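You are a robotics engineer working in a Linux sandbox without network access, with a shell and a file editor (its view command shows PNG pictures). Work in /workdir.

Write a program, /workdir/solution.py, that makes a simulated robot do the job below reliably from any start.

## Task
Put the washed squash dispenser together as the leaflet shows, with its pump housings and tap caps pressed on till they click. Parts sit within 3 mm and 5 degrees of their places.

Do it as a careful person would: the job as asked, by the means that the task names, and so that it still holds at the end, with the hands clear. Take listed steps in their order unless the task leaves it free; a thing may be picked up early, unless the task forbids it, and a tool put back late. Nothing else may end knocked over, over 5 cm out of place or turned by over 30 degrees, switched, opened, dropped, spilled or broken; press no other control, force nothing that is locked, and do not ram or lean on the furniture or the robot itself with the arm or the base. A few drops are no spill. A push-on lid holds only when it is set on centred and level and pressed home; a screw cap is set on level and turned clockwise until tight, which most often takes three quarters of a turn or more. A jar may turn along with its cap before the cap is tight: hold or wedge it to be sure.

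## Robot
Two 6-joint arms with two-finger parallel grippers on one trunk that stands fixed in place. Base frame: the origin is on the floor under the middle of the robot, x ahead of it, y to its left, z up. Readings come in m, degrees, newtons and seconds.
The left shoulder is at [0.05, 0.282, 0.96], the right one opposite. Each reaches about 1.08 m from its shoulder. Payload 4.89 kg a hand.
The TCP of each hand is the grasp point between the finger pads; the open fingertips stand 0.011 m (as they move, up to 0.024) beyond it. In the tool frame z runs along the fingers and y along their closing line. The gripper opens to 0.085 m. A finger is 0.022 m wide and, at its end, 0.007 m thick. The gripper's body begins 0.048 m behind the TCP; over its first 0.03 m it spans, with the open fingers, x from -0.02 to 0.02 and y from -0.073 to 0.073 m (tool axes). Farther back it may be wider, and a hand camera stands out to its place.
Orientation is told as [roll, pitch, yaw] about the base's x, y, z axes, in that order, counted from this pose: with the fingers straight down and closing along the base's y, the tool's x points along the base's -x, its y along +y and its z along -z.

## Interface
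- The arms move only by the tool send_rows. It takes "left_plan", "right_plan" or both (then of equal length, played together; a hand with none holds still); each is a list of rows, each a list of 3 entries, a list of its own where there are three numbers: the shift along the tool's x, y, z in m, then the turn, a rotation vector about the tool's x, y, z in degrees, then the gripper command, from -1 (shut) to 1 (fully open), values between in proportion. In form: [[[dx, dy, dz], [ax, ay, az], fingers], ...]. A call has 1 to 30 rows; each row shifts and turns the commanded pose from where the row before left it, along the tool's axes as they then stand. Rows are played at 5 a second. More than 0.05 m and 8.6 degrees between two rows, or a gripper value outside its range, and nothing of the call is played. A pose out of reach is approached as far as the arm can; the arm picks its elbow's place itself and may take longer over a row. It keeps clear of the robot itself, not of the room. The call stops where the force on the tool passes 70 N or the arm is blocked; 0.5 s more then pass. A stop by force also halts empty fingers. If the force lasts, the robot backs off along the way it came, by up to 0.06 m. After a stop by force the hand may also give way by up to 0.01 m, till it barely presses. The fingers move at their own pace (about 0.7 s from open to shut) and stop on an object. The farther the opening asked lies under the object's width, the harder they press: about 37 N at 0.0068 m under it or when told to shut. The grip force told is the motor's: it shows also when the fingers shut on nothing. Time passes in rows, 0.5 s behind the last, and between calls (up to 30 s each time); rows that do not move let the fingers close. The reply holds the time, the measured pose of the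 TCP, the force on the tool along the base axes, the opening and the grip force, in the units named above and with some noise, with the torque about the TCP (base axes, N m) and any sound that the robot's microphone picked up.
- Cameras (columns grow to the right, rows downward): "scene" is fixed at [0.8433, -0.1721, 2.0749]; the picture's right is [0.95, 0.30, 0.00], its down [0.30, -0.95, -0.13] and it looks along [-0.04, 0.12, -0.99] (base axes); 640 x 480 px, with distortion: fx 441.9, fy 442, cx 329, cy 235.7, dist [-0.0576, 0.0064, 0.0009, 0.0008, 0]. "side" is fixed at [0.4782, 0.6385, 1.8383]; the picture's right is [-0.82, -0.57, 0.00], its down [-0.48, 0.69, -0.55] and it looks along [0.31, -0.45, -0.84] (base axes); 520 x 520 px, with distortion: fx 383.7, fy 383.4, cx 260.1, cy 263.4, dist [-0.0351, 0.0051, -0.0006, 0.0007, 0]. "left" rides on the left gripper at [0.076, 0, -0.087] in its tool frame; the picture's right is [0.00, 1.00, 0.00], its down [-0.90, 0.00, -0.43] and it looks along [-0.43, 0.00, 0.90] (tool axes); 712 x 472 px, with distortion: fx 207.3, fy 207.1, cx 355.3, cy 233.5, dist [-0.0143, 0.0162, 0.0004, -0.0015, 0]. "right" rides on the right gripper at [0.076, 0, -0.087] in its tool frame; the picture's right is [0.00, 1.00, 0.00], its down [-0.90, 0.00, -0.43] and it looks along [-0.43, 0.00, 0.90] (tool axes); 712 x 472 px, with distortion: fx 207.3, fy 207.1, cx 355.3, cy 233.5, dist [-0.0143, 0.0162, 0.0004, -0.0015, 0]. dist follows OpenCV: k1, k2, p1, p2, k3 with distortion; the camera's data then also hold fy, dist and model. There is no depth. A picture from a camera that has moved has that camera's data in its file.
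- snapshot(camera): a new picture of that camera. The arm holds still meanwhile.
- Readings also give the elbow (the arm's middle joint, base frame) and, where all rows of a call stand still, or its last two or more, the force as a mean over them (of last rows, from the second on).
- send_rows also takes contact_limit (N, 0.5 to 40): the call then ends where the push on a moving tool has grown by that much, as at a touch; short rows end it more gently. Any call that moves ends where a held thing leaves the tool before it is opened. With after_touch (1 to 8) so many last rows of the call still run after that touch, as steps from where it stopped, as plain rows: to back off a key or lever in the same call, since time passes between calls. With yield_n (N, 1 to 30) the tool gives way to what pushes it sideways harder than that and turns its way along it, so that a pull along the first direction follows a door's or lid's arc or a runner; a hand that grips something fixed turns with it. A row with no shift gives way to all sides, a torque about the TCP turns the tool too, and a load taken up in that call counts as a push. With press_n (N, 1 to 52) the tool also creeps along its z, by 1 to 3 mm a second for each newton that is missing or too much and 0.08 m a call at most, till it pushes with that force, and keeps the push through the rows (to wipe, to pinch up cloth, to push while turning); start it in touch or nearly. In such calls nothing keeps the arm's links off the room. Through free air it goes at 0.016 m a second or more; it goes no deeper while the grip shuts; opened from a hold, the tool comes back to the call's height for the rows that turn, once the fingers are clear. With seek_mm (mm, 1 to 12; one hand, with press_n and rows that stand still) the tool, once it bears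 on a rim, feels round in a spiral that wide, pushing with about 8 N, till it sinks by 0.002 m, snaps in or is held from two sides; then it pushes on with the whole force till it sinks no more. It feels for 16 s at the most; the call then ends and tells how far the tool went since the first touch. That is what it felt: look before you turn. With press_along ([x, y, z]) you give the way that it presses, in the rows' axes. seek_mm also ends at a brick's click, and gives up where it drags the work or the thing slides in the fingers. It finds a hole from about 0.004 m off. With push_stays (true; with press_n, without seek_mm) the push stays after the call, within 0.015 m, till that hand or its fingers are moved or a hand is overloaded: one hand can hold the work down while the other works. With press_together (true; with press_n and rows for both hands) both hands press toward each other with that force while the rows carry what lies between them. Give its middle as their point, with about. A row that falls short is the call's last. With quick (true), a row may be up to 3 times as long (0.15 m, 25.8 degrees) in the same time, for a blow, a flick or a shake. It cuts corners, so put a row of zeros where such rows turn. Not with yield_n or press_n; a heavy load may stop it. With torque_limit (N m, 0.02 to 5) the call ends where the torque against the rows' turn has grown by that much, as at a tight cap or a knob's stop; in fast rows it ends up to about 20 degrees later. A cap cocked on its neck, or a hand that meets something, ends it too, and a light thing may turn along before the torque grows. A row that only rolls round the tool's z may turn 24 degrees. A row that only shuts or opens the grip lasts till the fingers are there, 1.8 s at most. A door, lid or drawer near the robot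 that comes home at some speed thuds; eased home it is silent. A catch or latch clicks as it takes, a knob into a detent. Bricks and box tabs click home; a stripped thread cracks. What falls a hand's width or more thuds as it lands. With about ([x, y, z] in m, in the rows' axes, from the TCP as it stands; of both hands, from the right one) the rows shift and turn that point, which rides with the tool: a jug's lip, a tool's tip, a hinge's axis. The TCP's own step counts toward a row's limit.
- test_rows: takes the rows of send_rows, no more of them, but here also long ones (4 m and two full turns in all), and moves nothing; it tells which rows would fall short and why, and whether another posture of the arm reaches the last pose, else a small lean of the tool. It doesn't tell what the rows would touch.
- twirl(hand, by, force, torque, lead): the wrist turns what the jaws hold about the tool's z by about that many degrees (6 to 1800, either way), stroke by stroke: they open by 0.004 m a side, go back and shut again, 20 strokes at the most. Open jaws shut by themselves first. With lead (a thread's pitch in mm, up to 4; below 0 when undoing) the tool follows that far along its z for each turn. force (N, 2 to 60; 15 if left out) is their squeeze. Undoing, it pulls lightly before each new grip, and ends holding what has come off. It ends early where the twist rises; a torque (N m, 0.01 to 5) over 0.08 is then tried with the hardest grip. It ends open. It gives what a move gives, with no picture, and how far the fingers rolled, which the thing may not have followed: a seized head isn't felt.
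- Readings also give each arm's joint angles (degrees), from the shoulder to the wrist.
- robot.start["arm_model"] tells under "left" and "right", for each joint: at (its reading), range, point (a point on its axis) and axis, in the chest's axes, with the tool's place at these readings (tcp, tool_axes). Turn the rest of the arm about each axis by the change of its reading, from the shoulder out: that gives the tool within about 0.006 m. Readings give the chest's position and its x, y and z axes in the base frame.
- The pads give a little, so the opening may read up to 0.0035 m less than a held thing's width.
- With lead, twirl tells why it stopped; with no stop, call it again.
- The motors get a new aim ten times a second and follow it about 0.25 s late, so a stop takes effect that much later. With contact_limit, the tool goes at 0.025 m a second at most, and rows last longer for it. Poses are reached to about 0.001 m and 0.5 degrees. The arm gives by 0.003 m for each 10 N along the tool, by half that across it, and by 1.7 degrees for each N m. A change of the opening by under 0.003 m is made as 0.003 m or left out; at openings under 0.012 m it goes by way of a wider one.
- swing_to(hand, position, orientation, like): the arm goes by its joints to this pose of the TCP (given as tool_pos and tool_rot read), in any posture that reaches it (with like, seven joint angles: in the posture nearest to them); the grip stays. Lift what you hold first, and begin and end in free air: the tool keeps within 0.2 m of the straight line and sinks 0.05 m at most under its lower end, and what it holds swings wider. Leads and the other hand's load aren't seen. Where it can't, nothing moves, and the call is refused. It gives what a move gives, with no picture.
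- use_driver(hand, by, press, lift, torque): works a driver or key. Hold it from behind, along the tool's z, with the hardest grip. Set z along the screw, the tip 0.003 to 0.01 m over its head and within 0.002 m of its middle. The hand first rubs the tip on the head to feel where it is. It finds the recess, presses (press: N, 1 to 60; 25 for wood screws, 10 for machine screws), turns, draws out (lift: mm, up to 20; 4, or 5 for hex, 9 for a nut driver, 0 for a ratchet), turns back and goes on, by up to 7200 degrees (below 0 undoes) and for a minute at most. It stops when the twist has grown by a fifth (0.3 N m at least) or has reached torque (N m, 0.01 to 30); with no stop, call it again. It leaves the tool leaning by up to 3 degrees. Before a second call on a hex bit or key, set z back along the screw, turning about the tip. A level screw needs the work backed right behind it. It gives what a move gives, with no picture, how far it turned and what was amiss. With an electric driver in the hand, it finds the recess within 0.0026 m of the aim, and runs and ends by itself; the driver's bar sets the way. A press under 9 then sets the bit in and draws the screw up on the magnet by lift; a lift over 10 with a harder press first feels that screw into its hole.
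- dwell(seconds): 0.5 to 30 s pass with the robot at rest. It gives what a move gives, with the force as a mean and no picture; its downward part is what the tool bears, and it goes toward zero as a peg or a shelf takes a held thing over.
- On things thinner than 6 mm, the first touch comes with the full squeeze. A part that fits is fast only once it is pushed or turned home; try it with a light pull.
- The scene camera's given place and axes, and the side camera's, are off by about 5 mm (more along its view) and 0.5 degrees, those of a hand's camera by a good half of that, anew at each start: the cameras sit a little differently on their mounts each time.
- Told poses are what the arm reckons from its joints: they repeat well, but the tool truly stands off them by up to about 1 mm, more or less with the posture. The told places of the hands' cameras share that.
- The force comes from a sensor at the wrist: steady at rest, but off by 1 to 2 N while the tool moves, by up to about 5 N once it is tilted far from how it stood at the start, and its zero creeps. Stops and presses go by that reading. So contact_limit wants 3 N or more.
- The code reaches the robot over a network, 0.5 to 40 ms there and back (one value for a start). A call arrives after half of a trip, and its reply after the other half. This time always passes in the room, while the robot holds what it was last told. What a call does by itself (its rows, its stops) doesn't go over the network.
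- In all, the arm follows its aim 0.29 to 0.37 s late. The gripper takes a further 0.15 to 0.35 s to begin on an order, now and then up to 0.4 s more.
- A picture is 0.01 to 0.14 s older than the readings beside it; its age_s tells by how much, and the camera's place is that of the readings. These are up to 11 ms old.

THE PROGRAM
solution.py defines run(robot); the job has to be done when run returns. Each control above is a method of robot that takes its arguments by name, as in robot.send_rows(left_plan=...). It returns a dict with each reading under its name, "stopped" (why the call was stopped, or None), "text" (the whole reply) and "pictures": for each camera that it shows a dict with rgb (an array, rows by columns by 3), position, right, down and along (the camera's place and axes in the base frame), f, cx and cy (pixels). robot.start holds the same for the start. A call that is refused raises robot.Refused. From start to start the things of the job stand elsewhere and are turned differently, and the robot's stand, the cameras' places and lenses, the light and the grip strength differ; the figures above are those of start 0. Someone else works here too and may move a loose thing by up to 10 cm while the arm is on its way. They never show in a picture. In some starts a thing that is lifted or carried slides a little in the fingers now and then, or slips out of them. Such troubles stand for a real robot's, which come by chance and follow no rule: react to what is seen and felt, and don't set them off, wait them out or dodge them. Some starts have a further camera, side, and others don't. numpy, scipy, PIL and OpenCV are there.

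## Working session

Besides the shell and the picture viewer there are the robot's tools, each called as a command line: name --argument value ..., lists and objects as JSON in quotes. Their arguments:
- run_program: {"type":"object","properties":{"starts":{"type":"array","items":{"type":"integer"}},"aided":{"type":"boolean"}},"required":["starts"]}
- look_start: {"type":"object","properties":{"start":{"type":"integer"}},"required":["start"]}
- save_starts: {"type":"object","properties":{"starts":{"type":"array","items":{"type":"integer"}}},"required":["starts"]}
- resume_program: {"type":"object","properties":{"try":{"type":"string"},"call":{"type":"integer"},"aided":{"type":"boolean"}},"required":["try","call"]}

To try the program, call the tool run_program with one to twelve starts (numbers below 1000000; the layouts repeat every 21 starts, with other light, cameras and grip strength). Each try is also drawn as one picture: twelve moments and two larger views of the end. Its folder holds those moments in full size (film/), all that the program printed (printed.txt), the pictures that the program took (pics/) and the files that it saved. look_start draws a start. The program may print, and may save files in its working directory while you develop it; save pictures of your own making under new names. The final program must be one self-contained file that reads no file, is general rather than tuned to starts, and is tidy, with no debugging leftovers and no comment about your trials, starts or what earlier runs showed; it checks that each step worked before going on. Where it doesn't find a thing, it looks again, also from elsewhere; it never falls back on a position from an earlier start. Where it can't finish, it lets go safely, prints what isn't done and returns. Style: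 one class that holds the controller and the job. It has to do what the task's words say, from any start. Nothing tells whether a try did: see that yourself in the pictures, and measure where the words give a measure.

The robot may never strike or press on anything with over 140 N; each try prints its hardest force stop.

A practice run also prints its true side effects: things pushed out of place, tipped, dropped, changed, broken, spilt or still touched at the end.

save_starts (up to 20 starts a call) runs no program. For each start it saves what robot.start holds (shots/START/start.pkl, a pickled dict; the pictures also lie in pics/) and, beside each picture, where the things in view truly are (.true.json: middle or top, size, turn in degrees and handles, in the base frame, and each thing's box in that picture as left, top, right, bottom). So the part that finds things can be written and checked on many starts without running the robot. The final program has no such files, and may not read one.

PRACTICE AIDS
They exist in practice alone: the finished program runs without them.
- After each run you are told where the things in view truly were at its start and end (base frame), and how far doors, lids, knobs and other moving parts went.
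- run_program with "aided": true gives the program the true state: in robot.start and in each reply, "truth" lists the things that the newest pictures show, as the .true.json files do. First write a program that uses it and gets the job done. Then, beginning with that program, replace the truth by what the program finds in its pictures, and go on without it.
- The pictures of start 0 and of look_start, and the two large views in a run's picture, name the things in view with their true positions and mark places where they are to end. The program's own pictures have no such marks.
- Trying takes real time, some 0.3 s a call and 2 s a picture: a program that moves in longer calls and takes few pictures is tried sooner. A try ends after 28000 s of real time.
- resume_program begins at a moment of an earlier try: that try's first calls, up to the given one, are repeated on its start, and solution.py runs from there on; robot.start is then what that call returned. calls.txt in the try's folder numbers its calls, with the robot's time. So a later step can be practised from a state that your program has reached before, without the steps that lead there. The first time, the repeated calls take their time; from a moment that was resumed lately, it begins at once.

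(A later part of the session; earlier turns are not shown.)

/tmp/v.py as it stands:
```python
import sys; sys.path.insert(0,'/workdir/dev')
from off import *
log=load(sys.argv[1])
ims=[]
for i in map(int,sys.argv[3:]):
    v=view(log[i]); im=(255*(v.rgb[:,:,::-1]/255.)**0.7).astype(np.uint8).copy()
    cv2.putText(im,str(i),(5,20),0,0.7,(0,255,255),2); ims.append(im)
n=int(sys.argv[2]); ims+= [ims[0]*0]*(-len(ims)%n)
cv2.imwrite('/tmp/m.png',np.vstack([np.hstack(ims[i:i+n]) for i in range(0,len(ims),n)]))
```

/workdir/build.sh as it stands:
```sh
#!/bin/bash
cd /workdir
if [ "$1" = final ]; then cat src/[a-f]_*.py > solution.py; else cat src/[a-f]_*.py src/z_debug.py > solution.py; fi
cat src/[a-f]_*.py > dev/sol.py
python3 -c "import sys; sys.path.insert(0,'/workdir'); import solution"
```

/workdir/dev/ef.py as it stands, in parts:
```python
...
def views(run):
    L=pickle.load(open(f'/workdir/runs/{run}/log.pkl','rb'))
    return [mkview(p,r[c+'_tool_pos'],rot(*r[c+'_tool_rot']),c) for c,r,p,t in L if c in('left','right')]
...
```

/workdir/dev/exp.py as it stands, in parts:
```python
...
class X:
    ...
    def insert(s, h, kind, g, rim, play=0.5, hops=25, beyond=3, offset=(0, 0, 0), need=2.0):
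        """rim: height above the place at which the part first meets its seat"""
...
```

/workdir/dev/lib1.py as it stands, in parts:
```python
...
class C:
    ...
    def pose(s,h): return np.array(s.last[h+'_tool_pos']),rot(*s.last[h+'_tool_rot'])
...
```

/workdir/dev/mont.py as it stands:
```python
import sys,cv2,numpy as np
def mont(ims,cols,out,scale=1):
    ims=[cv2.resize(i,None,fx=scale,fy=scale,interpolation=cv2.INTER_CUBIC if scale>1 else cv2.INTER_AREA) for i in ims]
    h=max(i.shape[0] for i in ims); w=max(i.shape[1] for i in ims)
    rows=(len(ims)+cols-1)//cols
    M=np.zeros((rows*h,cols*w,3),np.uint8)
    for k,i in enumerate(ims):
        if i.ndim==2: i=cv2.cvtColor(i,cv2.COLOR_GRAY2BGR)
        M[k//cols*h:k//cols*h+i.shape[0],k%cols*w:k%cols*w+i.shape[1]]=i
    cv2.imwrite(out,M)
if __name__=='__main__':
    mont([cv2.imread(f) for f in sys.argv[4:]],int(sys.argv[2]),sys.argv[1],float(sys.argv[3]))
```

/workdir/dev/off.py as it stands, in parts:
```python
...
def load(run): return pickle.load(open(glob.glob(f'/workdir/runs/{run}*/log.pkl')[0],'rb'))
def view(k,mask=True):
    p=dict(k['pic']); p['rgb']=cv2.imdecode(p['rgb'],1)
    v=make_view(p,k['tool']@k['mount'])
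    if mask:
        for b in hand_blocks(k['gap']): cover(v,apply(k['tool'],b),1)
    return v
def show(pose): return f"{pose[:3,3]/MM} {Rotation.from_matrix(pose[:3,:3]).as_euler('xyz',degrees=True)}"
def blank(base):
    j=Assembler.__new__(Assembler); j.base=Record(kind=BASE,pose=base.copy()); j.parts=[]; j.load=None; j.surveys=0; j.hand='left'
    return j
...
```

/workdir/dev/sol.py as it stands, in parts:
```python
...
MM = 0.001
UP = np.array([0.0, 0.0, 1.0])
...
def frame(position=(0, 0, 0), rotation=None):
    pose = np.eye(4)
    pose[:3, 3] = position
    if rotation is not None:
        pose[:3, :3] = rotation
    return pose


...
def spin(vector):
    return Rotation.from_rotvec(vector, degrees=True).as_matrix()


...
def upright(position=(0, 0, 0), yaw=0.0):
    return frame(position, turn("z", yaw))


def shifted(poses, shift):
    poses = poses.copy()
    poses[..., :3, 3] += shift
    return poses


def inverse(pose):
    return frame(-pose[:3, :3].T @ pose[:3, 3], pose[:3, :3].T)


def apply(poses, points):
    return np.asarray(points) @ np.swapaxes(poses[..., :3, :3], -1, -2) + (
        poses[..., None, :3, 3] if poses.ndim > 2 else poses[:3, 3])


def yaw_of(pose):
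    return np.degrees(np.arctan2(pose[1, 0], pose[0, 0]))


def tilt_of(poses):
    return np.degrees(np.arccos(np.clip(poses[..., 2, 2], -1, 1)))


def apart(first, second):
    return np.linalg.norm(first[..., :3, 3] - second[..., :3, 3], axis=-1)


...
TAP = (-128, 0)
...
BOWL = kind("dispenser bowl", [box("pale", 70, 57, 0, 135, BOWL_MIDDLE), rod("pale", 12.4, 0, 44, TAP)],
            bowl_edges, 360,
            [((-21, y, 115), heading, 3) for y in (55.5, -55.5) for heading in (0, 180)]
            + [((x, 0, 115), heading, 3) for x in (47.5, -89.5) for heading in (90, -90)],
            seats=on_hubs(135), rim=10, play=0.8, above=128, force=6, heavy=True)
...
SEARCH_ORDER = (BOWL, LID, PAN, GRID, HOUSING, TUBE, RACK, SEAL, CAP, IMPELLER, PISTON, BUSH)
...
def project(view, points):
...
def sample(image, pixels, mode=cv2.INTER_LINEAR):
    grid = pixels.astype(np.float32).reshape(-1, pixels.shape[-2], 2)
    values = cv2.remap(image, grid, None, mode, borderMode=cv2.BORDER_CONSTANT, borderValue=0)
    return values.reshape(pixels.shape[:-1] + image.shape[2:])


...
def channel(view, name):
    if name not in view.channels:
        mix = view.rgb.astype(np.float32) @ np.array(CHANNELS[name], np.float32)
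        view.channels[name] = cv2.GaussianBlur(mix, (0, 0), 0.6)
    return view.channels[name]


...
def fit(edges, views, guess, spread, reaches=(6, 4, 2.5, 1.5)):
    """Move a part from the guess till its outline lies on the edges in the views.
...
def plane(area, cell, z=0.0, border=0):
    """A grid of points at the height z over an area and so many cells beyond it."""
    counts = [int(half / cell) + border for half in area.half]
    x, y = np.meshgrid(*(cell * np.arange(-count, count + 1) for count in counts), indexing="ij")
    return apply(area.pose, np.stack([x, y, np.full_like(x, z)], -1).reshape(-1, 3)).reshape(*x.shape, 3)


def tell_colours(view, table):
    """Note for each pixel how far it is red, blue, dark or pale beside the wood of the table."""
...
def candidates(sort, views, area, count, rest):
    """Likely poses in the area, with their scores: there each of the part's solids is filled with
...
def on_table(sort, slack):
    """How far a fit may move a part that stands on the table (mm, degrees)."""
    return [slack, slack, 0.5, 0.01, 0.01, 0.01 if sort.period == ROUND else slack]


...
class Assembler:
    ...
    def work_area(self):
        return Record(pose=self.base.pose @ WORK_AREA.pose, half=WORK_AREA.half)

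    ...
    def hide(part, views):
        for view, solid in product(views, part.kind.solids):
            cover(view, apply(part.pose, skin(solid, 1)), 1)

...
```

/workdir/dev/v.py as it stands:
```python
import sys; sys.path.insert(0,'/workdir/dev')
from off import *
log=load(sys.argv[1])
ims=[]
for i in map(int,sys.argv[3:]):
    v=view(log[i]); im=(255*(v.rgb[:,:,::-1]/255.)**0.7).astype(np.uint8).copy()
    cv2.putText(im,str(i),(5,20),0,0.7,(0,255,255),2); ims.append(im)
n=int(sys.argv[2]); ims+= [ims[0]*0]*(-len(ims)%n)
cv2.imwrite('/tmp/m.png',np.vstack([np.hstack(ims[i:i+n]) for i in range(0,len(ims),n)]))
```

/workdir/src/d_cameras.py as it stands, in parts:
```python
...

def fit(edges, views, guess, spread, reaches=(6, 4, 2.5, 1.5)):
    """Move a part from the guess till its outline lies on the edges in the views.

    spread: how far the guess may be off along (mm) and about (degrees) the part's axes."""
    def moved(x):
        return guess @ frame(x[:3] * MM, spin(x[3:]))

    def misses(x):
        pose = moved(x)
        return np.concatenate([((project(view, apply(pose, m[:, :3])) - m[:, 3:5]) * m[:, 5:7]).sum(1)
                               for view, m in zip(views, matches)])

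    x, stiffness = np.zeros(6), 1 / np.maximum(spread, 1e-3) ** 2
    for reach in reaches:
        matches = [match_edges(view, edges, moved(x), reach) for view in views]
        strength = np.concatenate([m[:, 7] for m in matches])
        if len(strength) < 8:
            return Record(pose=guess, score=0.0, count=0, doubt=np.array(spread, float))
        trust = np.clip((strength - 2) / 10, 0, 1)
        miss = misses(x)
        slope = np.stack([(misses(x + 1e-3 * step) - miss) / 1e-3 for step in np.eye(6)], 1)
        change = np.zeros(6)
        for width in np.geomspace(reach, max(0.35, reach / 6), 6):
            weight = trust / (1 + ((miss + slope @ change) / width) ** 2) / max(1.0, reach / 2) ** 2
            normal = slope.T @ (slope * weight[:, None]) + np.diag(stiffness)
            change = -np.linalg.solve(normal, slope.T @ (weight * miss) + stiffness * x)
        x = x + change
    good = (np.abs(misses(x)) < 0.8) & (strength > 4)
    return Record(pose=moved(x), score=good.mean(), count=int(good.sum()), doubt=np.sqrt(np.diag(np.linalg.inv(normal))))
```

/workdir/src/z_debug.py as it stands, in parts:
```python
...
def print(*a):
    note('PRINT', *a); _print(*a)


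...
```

```bash
cd /workdir && python3 dev/v.py 018_start1/ 2 4 5 6 7 && cp /tmp/m.png /tmp/m1.png; cat > /tmp/a.py <<'E'
import sys; sys.path.insert(0,'/workdir/dev')
from off import *
for r,ids,tp in [('018_start1/',range(8),upright([0.999,-0.245,0.74],183)),('018_start4/',range(58,66),upright([0.872,-0.259,0.74],157)),('018_start3/',range(8),upright([0.949,-0.206,0.74],98))]:
    log=pickle.load(open(f'/workdir/runs/{r}log.pkl','rb'))
    j=blank(log[10]['base']); views=[view(log[i]) for i in ids]
    for v in views: tell_colours(v,j.work_area())
    j.hide(j.base,views)
    t=time.time()
    c=sorted(candidates(BOWL,views,j.work_area(),4,np.eye(4)),key=lambda e:-e.score)
    print(r,time.time()-t)
    for e in c[:10]:
        f=fit(bowl_edges,views,e.pose,on_table(BOWL,4),(5,3,2,1.5))
        g=fit(bowl_edges,views,e.pose,on_table(BOWL,20),(16,11,8,5,3,2,1.5))
        print('  %.2f'%e.score,show(e.pose),'%.2f'%f.score,'%.2f'%g.score,show(g.pose))
    f=fit(bowl_edges,views,tp,on_table(BOWL,4),(5,3,2,1.5)); print('true',f.score,f.count,show(f.pose))
E
python3 /tmp/a.py
```

```text
018_start1/ 3.47444748878479
  0.69 [928.1 235.3 739.7] [0.  0.  4.1] 0.80 0.80 [924.  236.1 739.4] [-0.  -0.   4.7]
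  0.62 [928.1 227.3 739.7] [ 0.   0.  -0.8] 0.80 0.80 [924.  236.1 739.4] [-0.  -0.   4.7]
  0.53 [900.1 235.3 739.7] [  0.    0.  175.5] 0.14 0.49 [924.  236.1 739.6] [   0.    -0.  -175.4]
  0.52 [1044.4 -244.6  739.7] [   0.     0.  -172.2] 0.09 0.08 [1063.5 -240.5  739.6] [   0.     0.  -174.2]
  0.51 [900.1 227.3 739.7] [   0.     0.  -176.3] 0.14 0.49 [924.  236.1 739.6] [   0.    -0.  -175.4]
  0.51 [940.  255.3 739.7] [  0.    0.  106.1] 0.06 0.47 [924.  236.1 739.8] [  0.   -0.  121.1]
  0.50 [ 968.4 -232.6  739.7] [  0.    0.  130.6] 0.03 0.07 [ 980.2 -234.7  739.8] [  0.    0.  121.2]
  0.49 [ 980.4 -216.6  739.7] [  0.    0.  118.4] 0.03 0.06 [ 991.3 -230.6  739.8] [ -0.    0.  115.2]
  0.44 [1092.4 -224.6  739.7] [ 0.   0.  57.2] 0.02 0.09 [1115.3 -239.3  739.7] [ 0.  -0.  57.2]
  0.44 [940.1 223.3 739.7] [   0.     0.  -106.9] 0.09 0.44 [923.9 236.1 739.9] [  -0.    -0.  -113.4]
true 0.6772727272727272 745 [ 999.5 -245.3  738.8] [   0.     0.  -176.7]
018_start4/ 3.6103785037994385
  0.55 [980.6 262.6 739.8] [ 0.   0.  -9.1] 0.88 0.87 [981.2 264.  738.6] [ 0.  -0.  -9.2]
  0.54 [ 916.4 -277.3  739.8] [  0.    0.  155.1] 0.10 0.11 [ 930.2 -283.7  739.6] [ -0.    0.  156.9]
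  0.53 [ 936.4 -245.3  739.8] [ 0.   0.  89.8] 0.05 0.06 [ 934.8 -250.7  739.7] [ 0.  -0.  92.3]
  0.49 [ 952.4 -269.4  739.8] [ 0.   0.  32.6] 0.03 0.04 [ 932.8 -260.3  739.8] [-0.   0.  37.3]
  0.48 [1012.6  302.6  739.8] [  0.   0. 102.] 0.05 0.09 [1034.   301.9  740.2] [  0.    0.  104.7]
  0.47 [984.6 258.6 739.8] [   0.     0.  -168.2] 0.50 0.50 [981.  264.  738.8] [  0.    0.  178.1]
  0.47 [940.6 266.7 739.8] [  0.    0.  134.6] 0.05 0.10 [917.8 263.3 739.7] [  0.   -0.  144.4]
  0.45 [ 912.3 -329.3  739.8] [   0.     0.  -135.6] 0.02 0.06 [ 910.1 -309.9  740. ] [  -0.     0.  -145.3]
  0.41 [980.6 278.6 739.8] [ 0.  0. -0.] 0.87 0.87 [981.2 264.  738.6] [ 0.  -0.  -9.2]
  0.41 [ 928.4 -305.3  739.8] [  0.    0.  -98.8] 0.03 0.06 [ 916.4 -295.7  739.8] [  0.    0.  -89.6]
true 0.7554969217238346 859 [ 871.6 -259.   738.9] [  0.    0.  156.8]
018_start3/ 3.497246503829956
  0.65 [ 952.6 -201.   739.8] [ 0.   0.  98.1] 0.69 0.69 [ 948.9 -206.3  738.5] [-0.   0.  98.5]
  0.61 [963.5 239.  739.8] [0.  0.  8.3] 0.65 0.65 [957.7 241.  738. ] [-0.  -0.   8.9]
  0.59 [ 944.8 -249.   739.8] [   0.     0.  -151.7] 0.04 0.06 [ 948.1 -268.9  739.9] [   0.     0.  -149.1]
  0.53 [ 936.7 -209.1  739.8] [  0.    0.  179.7] 0.34 0.35 [ 948.6 -206.7  739. ] [  0.   -0.  176.8]
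  0.53 [959.6 227.  739.8] [ 0.   0.  -0.7] 0.64 0.65 [957.7 241.  738. ] [-0.  -0.   8.9]
  0.49 [ 960.8 -253.   739.8] [  0.    0.  -98.7] 0.06 0.26 [ 954.7 -246.2  739.3] [  0.    0.  -81.7]
  0.47 [979.6 207.  739.8] [  0.    0.  -82.4] 0.04 0.05 [997.9 211.2 739.9] [ -0.   -0.  -80.7]
  0.46 [899.6 222.8 739.8] [   0.     0.  -119.1] 0.07 0.08 [898.9 216.1 739.9] [   0.     0.  -112.6]
  0.45 [915.6 218.9 739.8] [  0.    0.  167.5] 0.04 0.06 [898.3 222.4 739.8] [  0.   -0.  166.7]
  0.43 [979.4 295.  739.8] [  0.    0.  118.5] 0.05 0.05 [977.  301.2 739.7] [  0.   -0.  124.8]
true 0.6855845629965948 604 [ 948.8 -206.3  738.5] [-0.   0.  98.5]Traceback (most recent call last):
  File "/workdir/dev/v.py", line 3, in <module>
    log=load(sys.argv[1])
  File "/workdir/dev/off.py", line 7, in load
    def load(run): return pickle.load(open(glob.glob(f'/workdir/runs/{run}*/log.pkl')[0],'rb'))
                                           ~~~~~~~~~~~~~~~~~~~~~~~~~~~~~~~~~~~~~~~~~~^^^
IndexError: list index out of range
```

View /tmp/m1.png

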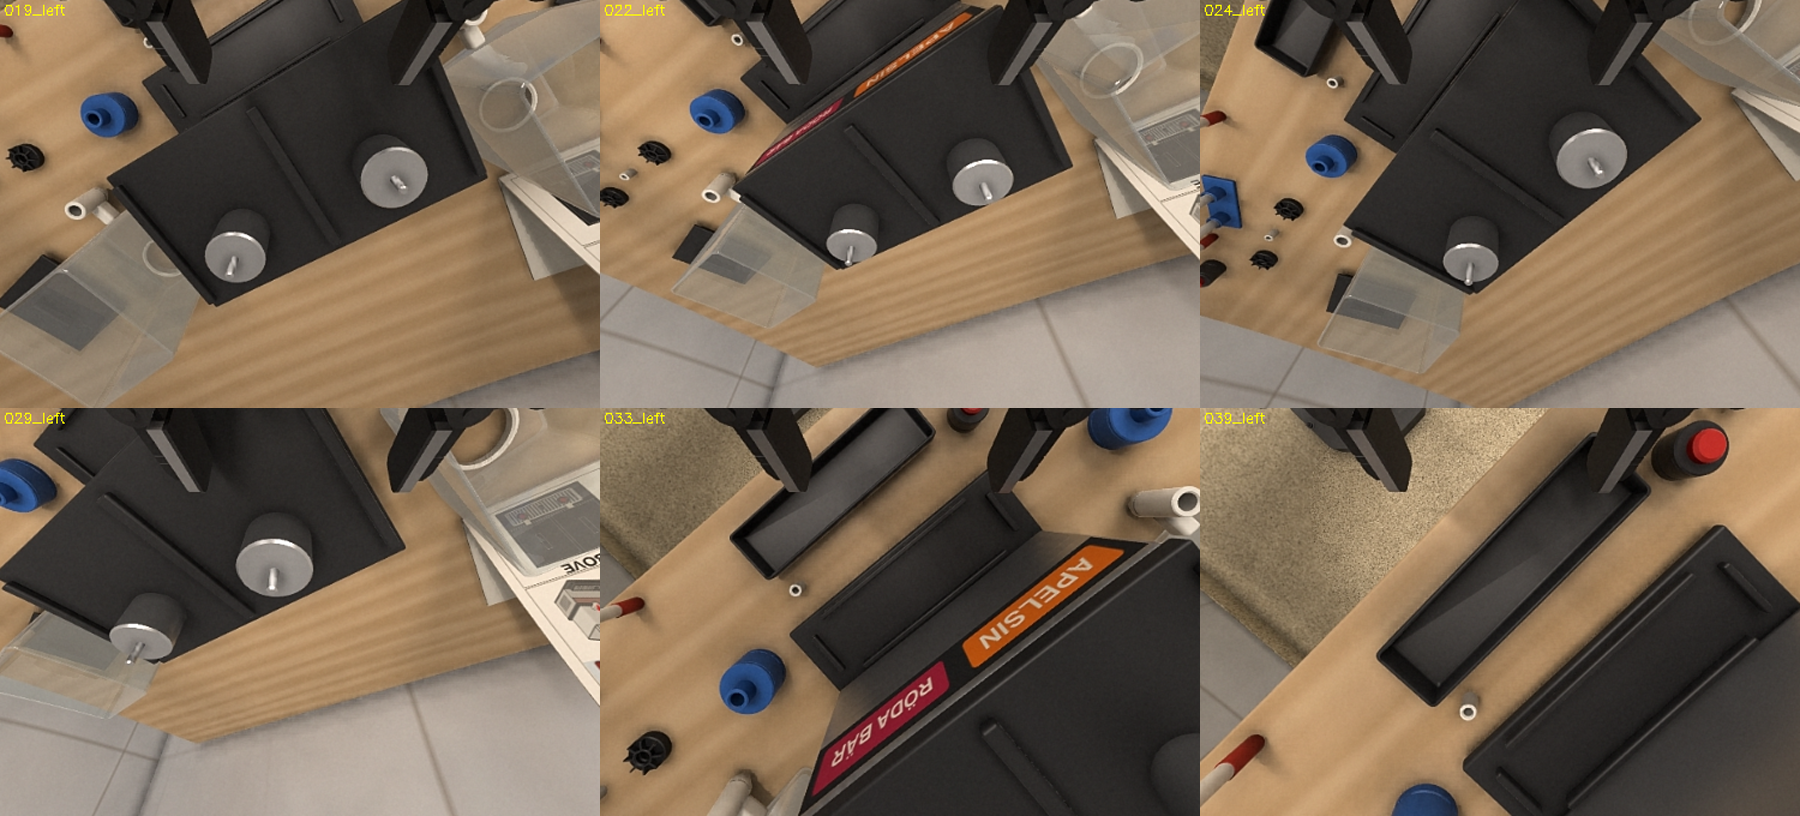

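```bash
cd /workdir && sed -i 's|^def load(run): .*|def load(run): return pickle.load(open((glob.glob(f"/workdir/runs/{run}/log.pkl") or glob.glob(f"/workdir/runs/{run}*/log.pkl"))[0],"rb"))|' dev/off.py && cat >> dev/off.py <<'E'
def surveys(pattern):
    for d in sorted(glob.glob(f'/workdir/runs/{pattern}/log.pkl')):
        log=pickle.load(open(d,'rb')); group=[]
        for i,k in enumerate(log+[dict(tag='')]):
            if 'view_over' in k['tag'] and len(group)<8: group.append(i)
            elif group:
                yield d.split('/')[-2],log,group; group=[i] if 'view_over' in k['tag'] else []
E
cat > /tmp/a.py <<'E'
import sys; sys.path.insert(0,'/workdir/dev')
from off import *
def ring_votes(views, area, cell, z, inner, outer):
    points = plane(area, cell, z)
    spokes = plane(Record(pose=np.eye(4), half=(outer + 2 * cell,) * 2), cell)[..., :2]
    radii = np.linalg.norm(spokes, axis=-1, keepdims=True) + 1e-9
    rise, fall = (np.exp(-((radii - radius) / cell) ** 2) for radius in (inner, outer))
    template = spokes / radii * (rise / rise.sum() - fall / fall.sum())
    votes, weights = 0, 0
    for view in views:
        pixels = project(view, points)
        weight = cv2.erode(sample(view.free, pixels, cv2.INTER_NEAREST), None) / ((points - view.pose[:3, 3]) ** 2).sum(-1)
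        slopes = np.array(np.gradient(sample(channel(view, "white"), pixels)))
        votes, weights = votes + weight * slopes / np.sqrt((slopes**2).sum(0) + 9), weights + weight
    return sum(cv2.filter2D(votes[axis] / (weights + 3), -1, template[..., axis]) for axis in (0, 1))
def bowls(views, area, count, cell=0.002):
    collars, taps = ring_votes(views, area, cell, 0.0097, 0.0296, 0.035), ring_votes(views, area, cell, 0.044, 0.0075, 0.0123)
    places = plane(area, cell)
    yaws=np.arange(360)
    for _ in range(count):
        at = np.unravel_index(collars.argmax(), collars.shape)
        around = at + TAP[0]*MM/cell*np.c_[np.cos(np.radians(yaws)),np.sin(np.radians(yaws))]
        t=sample(np.float32(taps),around[None,:,::-1])[0]
        y=t.argmax(); second=t[np.abs((yaws-y+180)%360-180)>10].max()
        yield collars[at],t[y],second,upright(places[at],yaw_of(area.pose)+y)
        collars[np.linalg.norm(places - places[at], axis=-1) < 0.06] = -1
n={}
for name,log,ids in surveys('01[678]*'):
    n[name]=n.get(name,0)+1
    if n[name]>3: continue
    j=blank(log[min(ids[-1]+1,len(log)-1)]['base']); views=[view(log[i]) for i in ids]
    j.hide(j.base,views)
    t=time.time()
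    out=[]
    for c,tp,s2,p in bowls(views,j.work_area(),4):
        f=fit(bowl_edges,views,p,on_table(BOWL,4),(5,3,2,1.5))
        out.append('%.2f/%.2f(%.2f) %.2f'%(c,tp,s2,f.score))
    print(name,' | '.join(out),'%.1fs'%(time.time()-t))
E
python3 /tmp/a.py
```

```text
016_start1 1.41/1.28(0.16) 0.86 | 1.27/0.16(0.15) 0.46 | 0.32/0.30(0.20) 0.13 | 0.31/0.28(0.24) 0.11 0.4s
016_start14 1.42/1.34(0.15) 0.86 | 1.27/1.38(0.19) 0.86 | 0.26/0.23(0.17) 0.13 | 0.25/0.24(0.20) 0.11 0.4s
016_start5 1.44/1.43(0.15) 0.90 | 1.36/1.31(0.28) 0.89 | 0.32/0.13(0.13) 0.12 | 0.31/0.21(0.19) 0.15 0.4s
016_start6 1.22/1.42(0.52) 0.69 | 1.12/1.21(0.18) 0.74 | 0.28/0.31(0.20) 0.10 | 0.28/0.34(0.29) 0.19 0.4s
017_start0 1.38/1.35(0.16) 0.82 | 1.20/1.43(0.16) 0.82 | 0.25/0.29(0.22) 0.18 | 0.25/0.30(0.19) 0.07 0.5s
017_start0 1.23/1.23(0.15) 0.81 | 0.29/0.32(0.18) 0.08 | 0.27/0.24(0.21) 0.09 | 0.25/0.18(0.17) 0.11 0.4s
017_start0 0.23/0.10(0.10) 0.05 | 0.22/0.28(0.12) 0.10 | 0.21/0.18(0.16) 0.05 | 0.20/0.28(0.20) 0.05 0.4s
018_start1 1.31/1.40(0.16) 0.80 | 1.11/0.12(0.12) 0.36 | 0.31/0.31(0.24) 0.18 | 0.27/0.20(0.19) 0.22 0.4s
018_start1 1.39/1.37(0.18) 0.83 | 1.24/0.17(0.13) 0.46 | 0.32/0.34(0.23) 0.13 | 0.30/0.23(0.18) 0.10 0.4s
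018_start1 1.41/1.29(0.21) 0.87 | 1.14/0.14(0.11) 0.45 | 0.26/0.22(0.18) 0.11 | 0.26/0.27(0.15) 0.13 0.4s
018_start14 1.25/1.37(0.12) 0.85 | 1.24/1.21(0.18) 0.87 | 0.28/0.19(0.12) 0.10 | 0.27/0.20(0.12) 0.16 0.4s
018_start14 1.42/1.34(0.11) 0.82 | 1.30/1.27(0.19) 0.88 | 0.30/0.18(0.15) 0.09 | 0.28/0.23(0.22) 0.08 0.4s
018_start14 1.32/1.27(0.23) 0.80 | 1.27/1.40(0.15) 0.91 | 0.29/0.16(0.13) 0.08 | 0.28/0.24(0.23) 0.12 0.4s
018_start2 1.39/1.42(0.12) 0.74 | 1.24/1.41(0.19) 0.85 | 0.32/0.22(0.14) 0.19 | 0.32/0.18(0.17) 0.05 0.4s
018_start2 1.39/1.38(0.16) 0.83 | 1.38/1.48(0.17) 0.79 | 0.35/0.25(0.14) 0.12 | 0.33/0.23(0.17) 0.08 0.4s
018_start2 1.35/1.47(0.12) 0.81 | 1.32/1.38(0.12) 0.82 | 0.31/0.15(0.14) 0.09 | 0.30/0.17(0.14) 0.12 0.4s
018_start3 1.25/1.30(0.14) 0.65 | 1.08/1.24(0.20) 0.69 | 0.27/0.21(0.19) 0.11 | 0.27/0.13(0.13) 0.10 0.4s
018_start3 1.31/1.28(0.11) 0.66 | 1.01/1.15(0.19) 0.78 | 0.37/0.23(0.20) 0.13 | 0.28/0.57(0.15) 0.16 0.4s
018_start3 1.21/1.34(0.17) 0.70 | 0.96/1.14(0.12) 0.60 | 0.30/0.24(0.18) 0.09 | 0.27/0.22(0.22) 0.09 0.5s
018_start4 1.37/1.40(0.12) 0.88 | 1.18/1.14(0.16) 0.65 | 0.33/0.27(0.20) 0.10 | 0.31/0.75(0.25) 0.15 0.5s
018_start4 1.37/1.33(0.18) 0.79 | 1.06/1.28(0.17) 0.71 | 0.26/0.19(0.18) 0.08 | 0.25/0.21(0.16) 0.21 0.4s
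018_start4 1.33/1.32(0.18) 0.87 | 1.13/1.08(0.16) 0.75 | 0.26/0.15(0.14) 0.08 | 0.25/0.24(0.22) 0.11 0.5s
018_start5 1.31/1.48(0.14) 0.88 | 1.24/1.50(0.28) 0.86 | 0.32/0.21(0.18) 0.14 | 0.31/0.22(0.19) 0.25 0.4s
```

```bash
cd /workdir && cat > dev/moved.py <<'E'
"""when did loose things move without being held? (from the logged truth)"""
import sys; sys.path.insert(0,'/workdir/dev')
from off import *
for d in sorted(glob.glob(f'/workdir/runs/{sys.argv[1]}/log.pkl')):
    log=pickle.load(open(d,'rb')); seen={}
    for i,k in enumerate(log):
        for t in k['truth'] or []:
            c=np.array(t['centre']); L=seen.setdefault(t['name'],[])
            if any(np.linalg.norm(c-o)<0.004 for o,_ in L):
                for e in L:
                    if np.linalg.norm(c-e[0])<0.004: e[1]=i
                continue
            held=k['load'] and k['load'][0]==t['name']
            loc=apply(inverse(k['base']),c)
            onbase=abs(loc[1])<0.13 and -0.17<loc[0]<0.06 and c[2]>0.755
            if i>7 and not held and not onbase and L and (len(L)>1 or t['name'] in('drip pan','drip grid')):
                print(d.split('/')[-2],'look',i,k['tag'].split('/')[-2],t['name'],c*1000,'tilt',t['tilt'],'yaw',t['yaw'],'last seen',[(np.round(o[:2]*1000).astype(int).tolist(),n) for o,n in L[:2]],'tool',np.round(k['tool'][:3,3]*1000))
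            L.append([c,i])
E
python3 dev/moved.py '01[78]*' | cut -c1-230
```

```text
017_start0 look 38 install dispenser bowl [1000. -252.  808.] tilt 0 yaw -81.0 last seen [([983, 233], 38), ([951, -269], 37)] tool [ 752. -294.  823.]
017_start0 look 103 survey tap cap [ 893. -304.  757.] tilt 88 yaw -142.0 last seen [([724, 143], 97), ([723, 143], 98)] tool [ 648. -528. 1019.]
018_start1 look 19 survey bowl seal [825. 540. 745.] tilt 0 yaw -78.0 last seen [([778, 461], 18), ([670, 526], 18)] tool [ 732.  509. 1020.]
018_start1 look 53 survey pump bush [ 891. -210.  747.] tilt 0 yaw 67.0 last seen [([639, -183], 37), ([620, -222], 42)] tool [ 600. -529. 1021.]
018_start1 look 53 survey impeller [ 892. -210.  757.] tilt 5 yaw -128.0 last seen [([862, -373], 53), ([775, -330], 47)] tool [ 600. -529. 1021.]
018_start1 look 53 survey dispenser bowl [1060. -242.  808.] tilt 0 yaw 94.0 last seen [([879, 233], 53), ([1044, -243], 52)] tool [ 600. -529. 1021.]
018_start1 look 62 install pump bush [ 891. -210.  797.] tilt 2 yaw 65.0 last seen [([639, -183], 37), ([620, -222], 42)] tool [ 890. -214.  818.]
018_start1 look 67 survey pump bush [ 889. -203.  749.] tilt 31 yaw 69.0 last seen [([639, -183], 37), ([620, -222], 42)] tool [ 639. -440. 1020.]
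018_start1 look 67 survey impeller [ 889. -198.  756.] tilt 43 yaw -132.0 last seen [([862, -373], 67), ([775, -330], 47)] tool [ 639. -440. 1020.]
018_start1 look 85 install pump bush [ 895. -205.  799.] tilt 32 yaw 66.0 last seen [([639, -183], 37), ([620, -222], 42)] tool [ 894. -211.  818.]
018_start1 look 90 survey pump bush [ 892. -215.  749.] tilt 44 yaw 79.0 last seen [([639, -183], 37), ([620, -222], 42)] tool [ 598. -530. 1018.]
018_start14 look 44 survey pump bush [ 785. -177.  747.] tilt 0 yaw -155.0 last seen [([395, -533], 28), ([333, -818], 33)] tool [ 362. -674. 1018.]
018_start14 look 44 survey impeller [ 786. -176.  756.] tilt 1 yaw 37.0 last seen [([321, -564], 38), ([355, -750], 43)] tool [ 362. -674. 1018.]
018_start14 look 52 install pump bush [ 786. -176.  797.] tilt 0 yaw -155.0 last seen [([395, -533], 28), ([333, -818], 33)] tool [ 781. -173.  818.]
018_start14 look 57 survey pump bush [ 537. -423.  747.] tilt 0 yaw -174.0 last seen [([395, -533], 28), ([333, -818], 33)] tool [ 156. -693. 1021.]
018_start14 look 57 survey impeller [ 538. -423.  756.] tilt 3 yaw 19.0 last seen [([321, -564], 38), ([355, -750], 56)] tool [ 156. -693. 1021.]
018_start14 look 66 install pump bush [ 538. -423.  797.] tilt 0 yaw -174.0 last seen [([395, -533], 28), ([333, -818], 33)] tool [ 534. -417.  818.]
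018_start3 look 44 survey pump bush [ 681. -139.  747.] tilt 0 yaw 26.0 last seen [([620, -257], 33), ([690, -250], 28)] tool [ 731. -371. 1020.]
018_start3 look 44 survey impeller [ 681. -140.  758.] tilt 1 yaw -155.0 last seen [([827, -274], 44), ([752, -286], 38)] tool [ 731. -371. 1020.]
018_start3 look 53 install pump bush [ 681. -139.  790.] tilt 4 yaw 27.0 last seen [([620, -257], 33), ([690, -250], 28)] tool [ 676. -139.  817.]
018_start3 look 58 survey pump bush [679. -68. 747.] tilt 0 yaw 36.0 last seen [([620, -257], 33), ([690, -250], 28)] tool [ 599.  350. 1021.]
018_start3 look 58 survey impeller [678. -69. 756.] tilt 6 yaw -144.0 last seen [([827, -274], 58), ([752, -286], 38)] tool [ 599.  350. 1021.]
018_start3 look 67 install pump bush [678. -68. 797.] tilt 1 yaw 36.0 last seen [([620, -257], 33), ([690, -250], 28)] tool [673. -74. 819.]
018_start3 look 136 survey dispenser bowl [859. 221. 808.] tilt 0 yaw -84.0 last seen [([913, 235], 134), ([957, -250], 135)] tool [ 640.  438. 1019.]
018_start3 look 151 install dispenser bowl [704. 240. 808.] tilt 0 yaw 30.0 last seen [([913, 235], 134), ([957, -250], 149)] tool [688. 179. 935.]
018_start4 look 49 survey pump bush [820. 211. 747.] tilt 0 yaw 115.0 last seen [([612, -199], 28), ([618, -351], 33)] tool [ 731. -372. 1019.]
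018_start4 look 49 survey impeller [820. 211. 757.] tilt 0 yaw -19.0 last seen [([738, -270], 38), ([728, -341], 43)] tool [ 731. -372. 1019.]
018_start4 look 67 install pump bush [821. 210. 797.] tilt 0 yaw 114.0 last seen [([612, -199], 28), ([618, -351], 33)] tool [816. 209. 818.]
```

```bash
cd /workdir && cut -c1-150 runs/023_start1/notes.txt | tail -32; grep -h -A14 "fit line_up" runs/018_start{4,14,3}/notes.txt | grep -B1 -A12 "touch.* 1[0-3]\.[0-9]\]" | grep lower | awk '{print $0}' | head -40 | cut -c1-80
```

```text
   look 0 truth-est [ 0. -0.  0.] tilt 0 yaw 0
   fit measure_load 0.55/18 d [ 0. -0. -0.] [ 0. -0. -0.]
   look 1 truth-est [ 0. -1.  1.] tilt 0 yaw 0
   fit measure_load 0.76/25 d [ 0. -0. -0.] [ 0. -0. -0.]
   fit line_up 0.82/252 d [-0.2 0.6 -0.1] [ 0. 0. -0.]
   lower #247 touch [ 0.1 -0.6  3.7] F [0.4 0.3 1.1]
[ 0.1 -0.6  3.6] [-0.3  0.4  2.7] 35.2 
[ 0.1 -0.7  3.5] [-0.7  0.3  6.3] 35.2 
   look 2 truth-est [-0. -1. -0.] tilt 1 yaw 0
[ 0.1 -0.5  3.5] [-0.4 -0.9  9.4] 35.2 truth-est [-0. -1. -0.] tilt 1 yaw 0
[ 0.3 -0.6  3.3] [-1.3  0.4 12.9] 35.2 
[-0.3 -1.   2.9] [-1.9 -1.3 14.7] 34.8 
   look 3 truth-est [-0. -1. -0.] tilt 2 yaw 0
[ 0.  -0.6  2.4] [-1.4 -0.4 17.2] 34.8 truth-est [-0. -1. -0.] tilt 2 yaw 0
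[-0.7 -1.1  1.9] [-0.1  0.1 20.7] 34.4 
[-0.9 -1.1  1.6] [ 0.1 -0.1 22.2] 34.4 
   look 4 truth-est [-0. -0.  1.] tilt 3 yaw 0
[-0.5 -1.1  0.6] [ 0.1  0.4 23.4] 34.4 truth-est [-0. -0.  1.] tilt 3 yaw 0
[-0.6 -1.  -0.7] [-0.1  0.5 26.4] 34.4 
[-0.5 -1.  -1.8] [ 0.1  0.6 28. ] 34.4 
   look 5 truth-est [-0. -1.  3.] tilt 1 yaw 0
[-0.4 -0.8 -2.3] [-0.5  0.6 30.4] 34.4 truth-est [-0. -1.  3.] tilt 1 yaw 0
[-0.4 -0.8 -2.4] [-0.6  0.2 33.3] 34.4 
[-0.3 -0.9 -2.4] [-0.6  0.4 36.9] 34.4 
   look 6 truth-est [-0. -1.  3.] tilt 1 yaw 0
[-0.3 -0.9 -2.5] [-0.9  0.6 40.3] 34.4 truth-est [-0. -1.  3.] tilt 1 yaw 0
   look 7 
truth-est [-0. -1.  0.] tilt 1 yaw 0
   lower #211 touch [-0.6  0.3 11.4] F [0.2 0.6 0.7]
   lower #214 touch [ 0.   0.3 11.4] F [1.9 1.3 0.6]
   lower #218 touch [-0.1 -0.5 11.4] F [0.6 0.3 1.1]
   lower #221 touch [ 0.6 -0.3 11.3] F [1.4 0.5 1. ]
   lower #225 touch [ 0.6  0.3 11.6] F [2.3 1.4 0.3]
   lower #229 touch [-0.7 -0.1 11.3] F [-2.  -0.8  1. ]
   lower #233 touch [-0.1  0.7 11.5] F [-1.1  1.2  0.8]
   lower #237 touch [ 0.  -0.7 11.2] F [ 0.6 -2.1  1.4]
   lower #241 touch [ 0.4  0.9 11.6] F [1.9 1.3 0.6]
   lower #245 touch [-0.7 -0.3 11.3] F [-1.7 -0.6  1.4]
   lower #249 touch [-0.9  0.3 11.3] F [-2.2  1.1  1. ]
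   lower #253 touch [-0.1 -1.  11.3] F [ 0.9 -1.4  0.4]
   lower #264 touch [ 0.  -0.  11.1] F [-0.4  0.4  0.7]
   lower #267 touch [-0.2  0.5 11.1] F [-0.2  0.2  1. ]
   lower #271 touch [-0.4 -0.5 11.1] F [ 0.3 -0.4  1. ]
   lower #275 touch [ 0.3 -0.  11.1] F [0.6 0.2 0.6]
   lower #279 touch [-0.5 -0.  11.2] F [-0.5  0.1  1. ]
   lower #283 touch [ 0.3  0.5 11.2] F [ 2.5  2.8 -0.8]
   lower #287 touch [ 0.3 -0.3 11.1] F [ 1.3 -1.1  0.7]
   lower #290 touch [ 0.7 -0.2 11.4] F [ 0.4 -0.6  0.1]
   lower #294 touch [-0.2  0.4 11. ] F [-2.   0.4  1.2]
   lower #298 touch [-1.2  0.1 13.9] F [ 0.3  0.7 -0.1]
   lower #302 touch [-0.8 -0.6 11.5] F [ 2.4 -0.9  0.4]
   lower #306 touch [ 0.2 -0.7 11.2] F [ 1.7 -1.1  0.6]
   lower #311 touch [-0.3  0.3 10.6] F [0.  0.6 0.5]
   lower #372 touch [ 0.4 -0.5 13.4] F [ 0.8 -0.1 -0.2]
   lower #376 touch [ 0.9 -0.2  6.3] F [ 0.6 -0.8 -0.2]
   lower #203 touch [ 0.2 -0.  10.5] F [-0.6  0.1  1.2]
   lower #207 touch [-0.4  0.5 10.4] F [0.1 0.4 1.2]
   lower #210 touch [-0.3 -0.2 10.2] F [-0.2 -0.2  0.9]
   lower #214 touch [ 0.5  0.6 10.2] F [0.5 0.  1.1]
   lower #218 touch [ 0.1 -0.4 10.3] F [-0.5  0.2  0.6]
   lower #222 touch [-0.7 -0.5 10.1] F [-1.4  0.   0. ]
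   lower #226 touch [ 0.5  0.1 10.1] F [ 1.2  0.1 -0.3]
   lower #230 touch [-0.6  0.5  9.7] F [-2.5  1.2  0.6]
   lower #234 touch [ 0.4 -0.3  9.7] F [-0.4  0.2  1.5]
   lower #238 touch [-0.2  0.7  9.8] F [1.1 3.  0.1]
   lower #242 touch [ 0.2 -0.5  9.9] F [-0.1  0.4  1.3]
   lower #246 touch [-1.1 -0.   9.8] F [-1.6  1.4 -0.4]
   lower #257 touch [-0.4  0.2 10.2] F [0.1 0.1 0.8]
```

```bash
cd /workdir && python3 - <<'E'
import re
p='src/d_cameras.py'; s=open(p).read()
s=s.replace('''def fit(edges, views, guess, spread, reaches=(6, 4, 2.5, 1.5)):
    """Move a part from the guess till its outline lies on the edges in the views.

    spread: how far the guess may be off along (mm) and about (degrees) the part's axes."""
    def moved(x):
        return guess @ frame(x[:3] * MM, spin(x[3:]))
''','''def fit(edges, views, guess, spread, reaches=(5, 3, 2, 1.5), pivot=frame()):
    """Move a part from the guess till its outline lies on the edges in the views.

    spread: how far the guess may be off along (mm) and about (degrees) the axes of the pivot, a frame
    on the part. reaches: how far edges are sought in each round (pixels)."""
    def moved(x):
        return guess @ pivot @ frame(x[:3] * MM, spin(x[3:])) @ inverse(pivot)
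''')
s=s.replace('''            return Record(pose=guess, score=0.0, count=0, doubt=np.array(spread, float))''','''            return Record(pose=guess, score=0.0, count=0)''')
s=s.replace('''count=int(good.sum()), doubt=np.sqrt(np.diag(np.linalg.inv(normal))))''','''count=int(good.sum()))''')
open(p,'w').write(s)
E
./build.sh; cat > /tmp/a.py <<'E'
import sys; sys.path.insert(0,'/workdir/dev')
from off import *
kinds={s.name:s for s in SEARCH_ORDER}
rows={}
for d in sorted(glob.glob('/workdir/runs/01[78]*/log.pkl')):
    log=pickle.load(open(d,'rb'))
    for i,k in enumerate(log):
        if 'check' not in k['tag']: continue
        seated=[(n,p) for n,p,s in k['parts'] if s]
        prev=log[i-1]
        name=prev['load'][0]; sort=kinds[name]
        pose=min([p for n,p in seated if n==name],key=lambda p:apart(p,prev['tool']@prev['load'][1]) if 0 else np.hypot(*(p-k['tool'])[:2,3]))
        v=view(k)
        t=[t for t in k['truth'] if t['name']==name]
        tz=min(t,key=lambda t:np.hypot(*(t['centre'][:2]-pose[:2,3]))) if t else None
        out=[]
        for dz in (0,4,8,12):
            f=fit(sort.edges,[v],shifted(pose,dz*MM*UP),[0.7,0.7,2,1.5,1.5,0.7*bool(sort.period)],(4,2.5,1.5))
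            out.append((f.score,(f.pose-pose)[2,3]/MM,tilt_of(f.pose)))
        b=max(out)
        rows.setdefault(name,[]).append(f"{d.split('/')[-2][9:]}:{out[0][0]:.2f}/{out[0][1]:.1f}" + (f" best {b[0]:.2f}/{b[1]:.1f}" if abs(b[1]-out[0][1])>1 else '')+f" t{b[2]:.0f}"+(f" [{(tz['foot_top_z'][0]-pose[2,3])/MM:.0f},{tz['tilt']}]" if tz else ''))
for n,r in rows.items(): print(n,' | '.join(r))
E
python3 /tmp/a.py
```

```text
drip pan 0:0.84/-3.2 t1 [0,0] | 1:0.74/-3.1 t1 [1,0] | 14:0.84/-1.8 t1 [0,0] | 2:0.96/-2.5 t1 [1,0] | 3:0.84/-2.6 t1 [0,0] | 4:0.79/-3.0 t2 [0,0] | 5:0.88/-1.7 t0 [-0,0]
drip grid 0:1.00/0.5 t1 [1,0] | 1:0.90/0.9 t1 [0,0] | 14:1.00/0.1 t1 [-0,0] | 2:1.00/0.6 t1 [-0,0] | 3:0.70/0.7 best 0.85/4.9 t1 [-0,0] | 4:1.00/0.4 t1 [0,0] | 5:1.00/0.8 t1 [0,0]
bowl seal 0:0.60/1.5 best 0.60/2.8 t0 [0,0] | 0:0.60/1.7 best 0.60/3.1 t0 [1,0] | 1:0.27/1.0 best 0.90/18.4 t1 [14,7] | 1:0.65/4.9 best 0.69/8.9 t1 [2,3] | 14:0.65/3.6 best 0.66/5.0 t0 [0,4] | 14:0.59/3.5 t0 [1,2] | 2:0.43/3.4 t0 [1,3] | 3:0.64/6.2 best 0.69/8.1 t0 [5,2] | 3:0.65/5.7 best 0.73/10.2 t1 [5,1] | 4:0.60/1.5 t0 [-1,0] | 4:0.56/1.8 best 0.60/3.4 t0 [0,0] | 5:0.63/2.1 best 0.63/3.3 t0 [0,0] | 5:0.57/4.2 best 0.63/7.5 t0 [2,5]
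pump bush 0:0.50/0.4 best 0.72/9.9 t1 [0,0] | 0:0.62/0.1 best 0.78/9.1 t2 [-0,0] | 1:0.82/0.3 best 0.93/9.2 t2 [0,0] | 1:0.93/0.9 best 1.00/7.2 t1 [0,0] | 14:0.68/-0.3 best 0.75/5.7 t2 [0,0] | 14:0.47/-0.0 best 0.70/9.3 t2 [0,0] | 3:0.65/0.1 best 0.72/3.2 t1 [1,0] | 3:0.70/-0.5 best 0.78/5.7 t1 [-0,0] | 4:0.70/0.6 best 0.88/9.8 t1 [-0,0] | 4:0.72/0.6 best 0.78/9.6 t2 [0,0] | 5:0.47/-0.5 best 0.68/5.5 t2 [-0,0] | 5:0.50/0.1 best 0.70/6.0 t1 [-0,0]
impeller 0:0.77/-0.2 best 0.82/2.1 t0 [-0,0] | 0:0.91/0.1 best 0.93/2.3 t0 [-0,0] | 14:0.64/2.6 best 0.80/10.0 t0 [9,3] | 14:0.84/0.5 best 0.89/4.9 t0 [-0,0] | 3:0.57/3.2 best 0.89/10.4 t0 [9,6] | 3:0.89/-0.0 t0 [-0,1] | 4:0.95/0.0 best 0.95/2.3 t0 [1,0] | 4:0.55/2.3 best 0.70/8.4 t0 [10,4] | 5:0.93/0.1 t0 [-1,0] | 5:0.98/-0.1 t0 [-1,0]
pump housing 0:1.00/1.0 best 1.00/2.4 t1 [-160,0] | 0:1.00/1.3 best 1.00/3.1 t1 [-0,0] | 14:1.00/1.0 best 1.00/3.3 t1 | 3:1.00/1.3 t1 | 3:1.00/1.9 t1 [0,0] | 4:1.00/1.5 best 1.00/3.7 t1 | 5:1.00/0.7 best 1.00/1.9 t1 | 5:1.00/1.0 best 1.00/2.2 t1
spray tube 0:0.98/0.4 best 0.98/3.4 t1 [-1,0] | 0:1.00/0.0 best 1.00/6.3 t2 [-1,0] | 3:1.00/0.2 best 1.00/9.7 t2 [0,0] | 3:0.98/0.0 best 1.00/3.2 t1 [-0,0] | 5:0.98/0.1 best 1.00/6.5 t1 [-0,0] | 5:1.00/0.2 best 1.00/6.5 t2 [-0,0]
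dispenser bowl 0:0.70/-1.1 t1 [1,0] | 0:0.59/-0.2 t0 [1,0] | 3:0.67/0.3 t0 [1,0] | 3:0.43/-0.1 t1 [1,0] | 5:0.68/0.3 t0 [-0,0] | 5:0.72/-1.8 t1 [-0,0]
tap piston 0:0.68/0.1 best 0.70/7.1 t1 [-0,0] | 0:0.70/0.0 t1 [-0,0] | 3:0.73/-0.2 best 0.75/3.4 t1 [1,0] | 3:0.74/-0.2 t0 [0,0] | 5:0.77/-0.3 best 0.84/6.6 t2 [-0,0] | 5:0.70/-0.5 t0 [-0,0]
tap cap 3:0.72/-0.4 t0 | 3:0.72/-0.3 t0 | 5:0.69/0.3 t2 [-1,0] | 5:0.71/-0.1 best 0.72/1.8 t1 [-2,0]
bowl lid 5:0.99/0.8 best 0.99/2.1 t1 [1,0] | 5:0.99/0.4 best 0.99/1.7 t2 [1,0]
```

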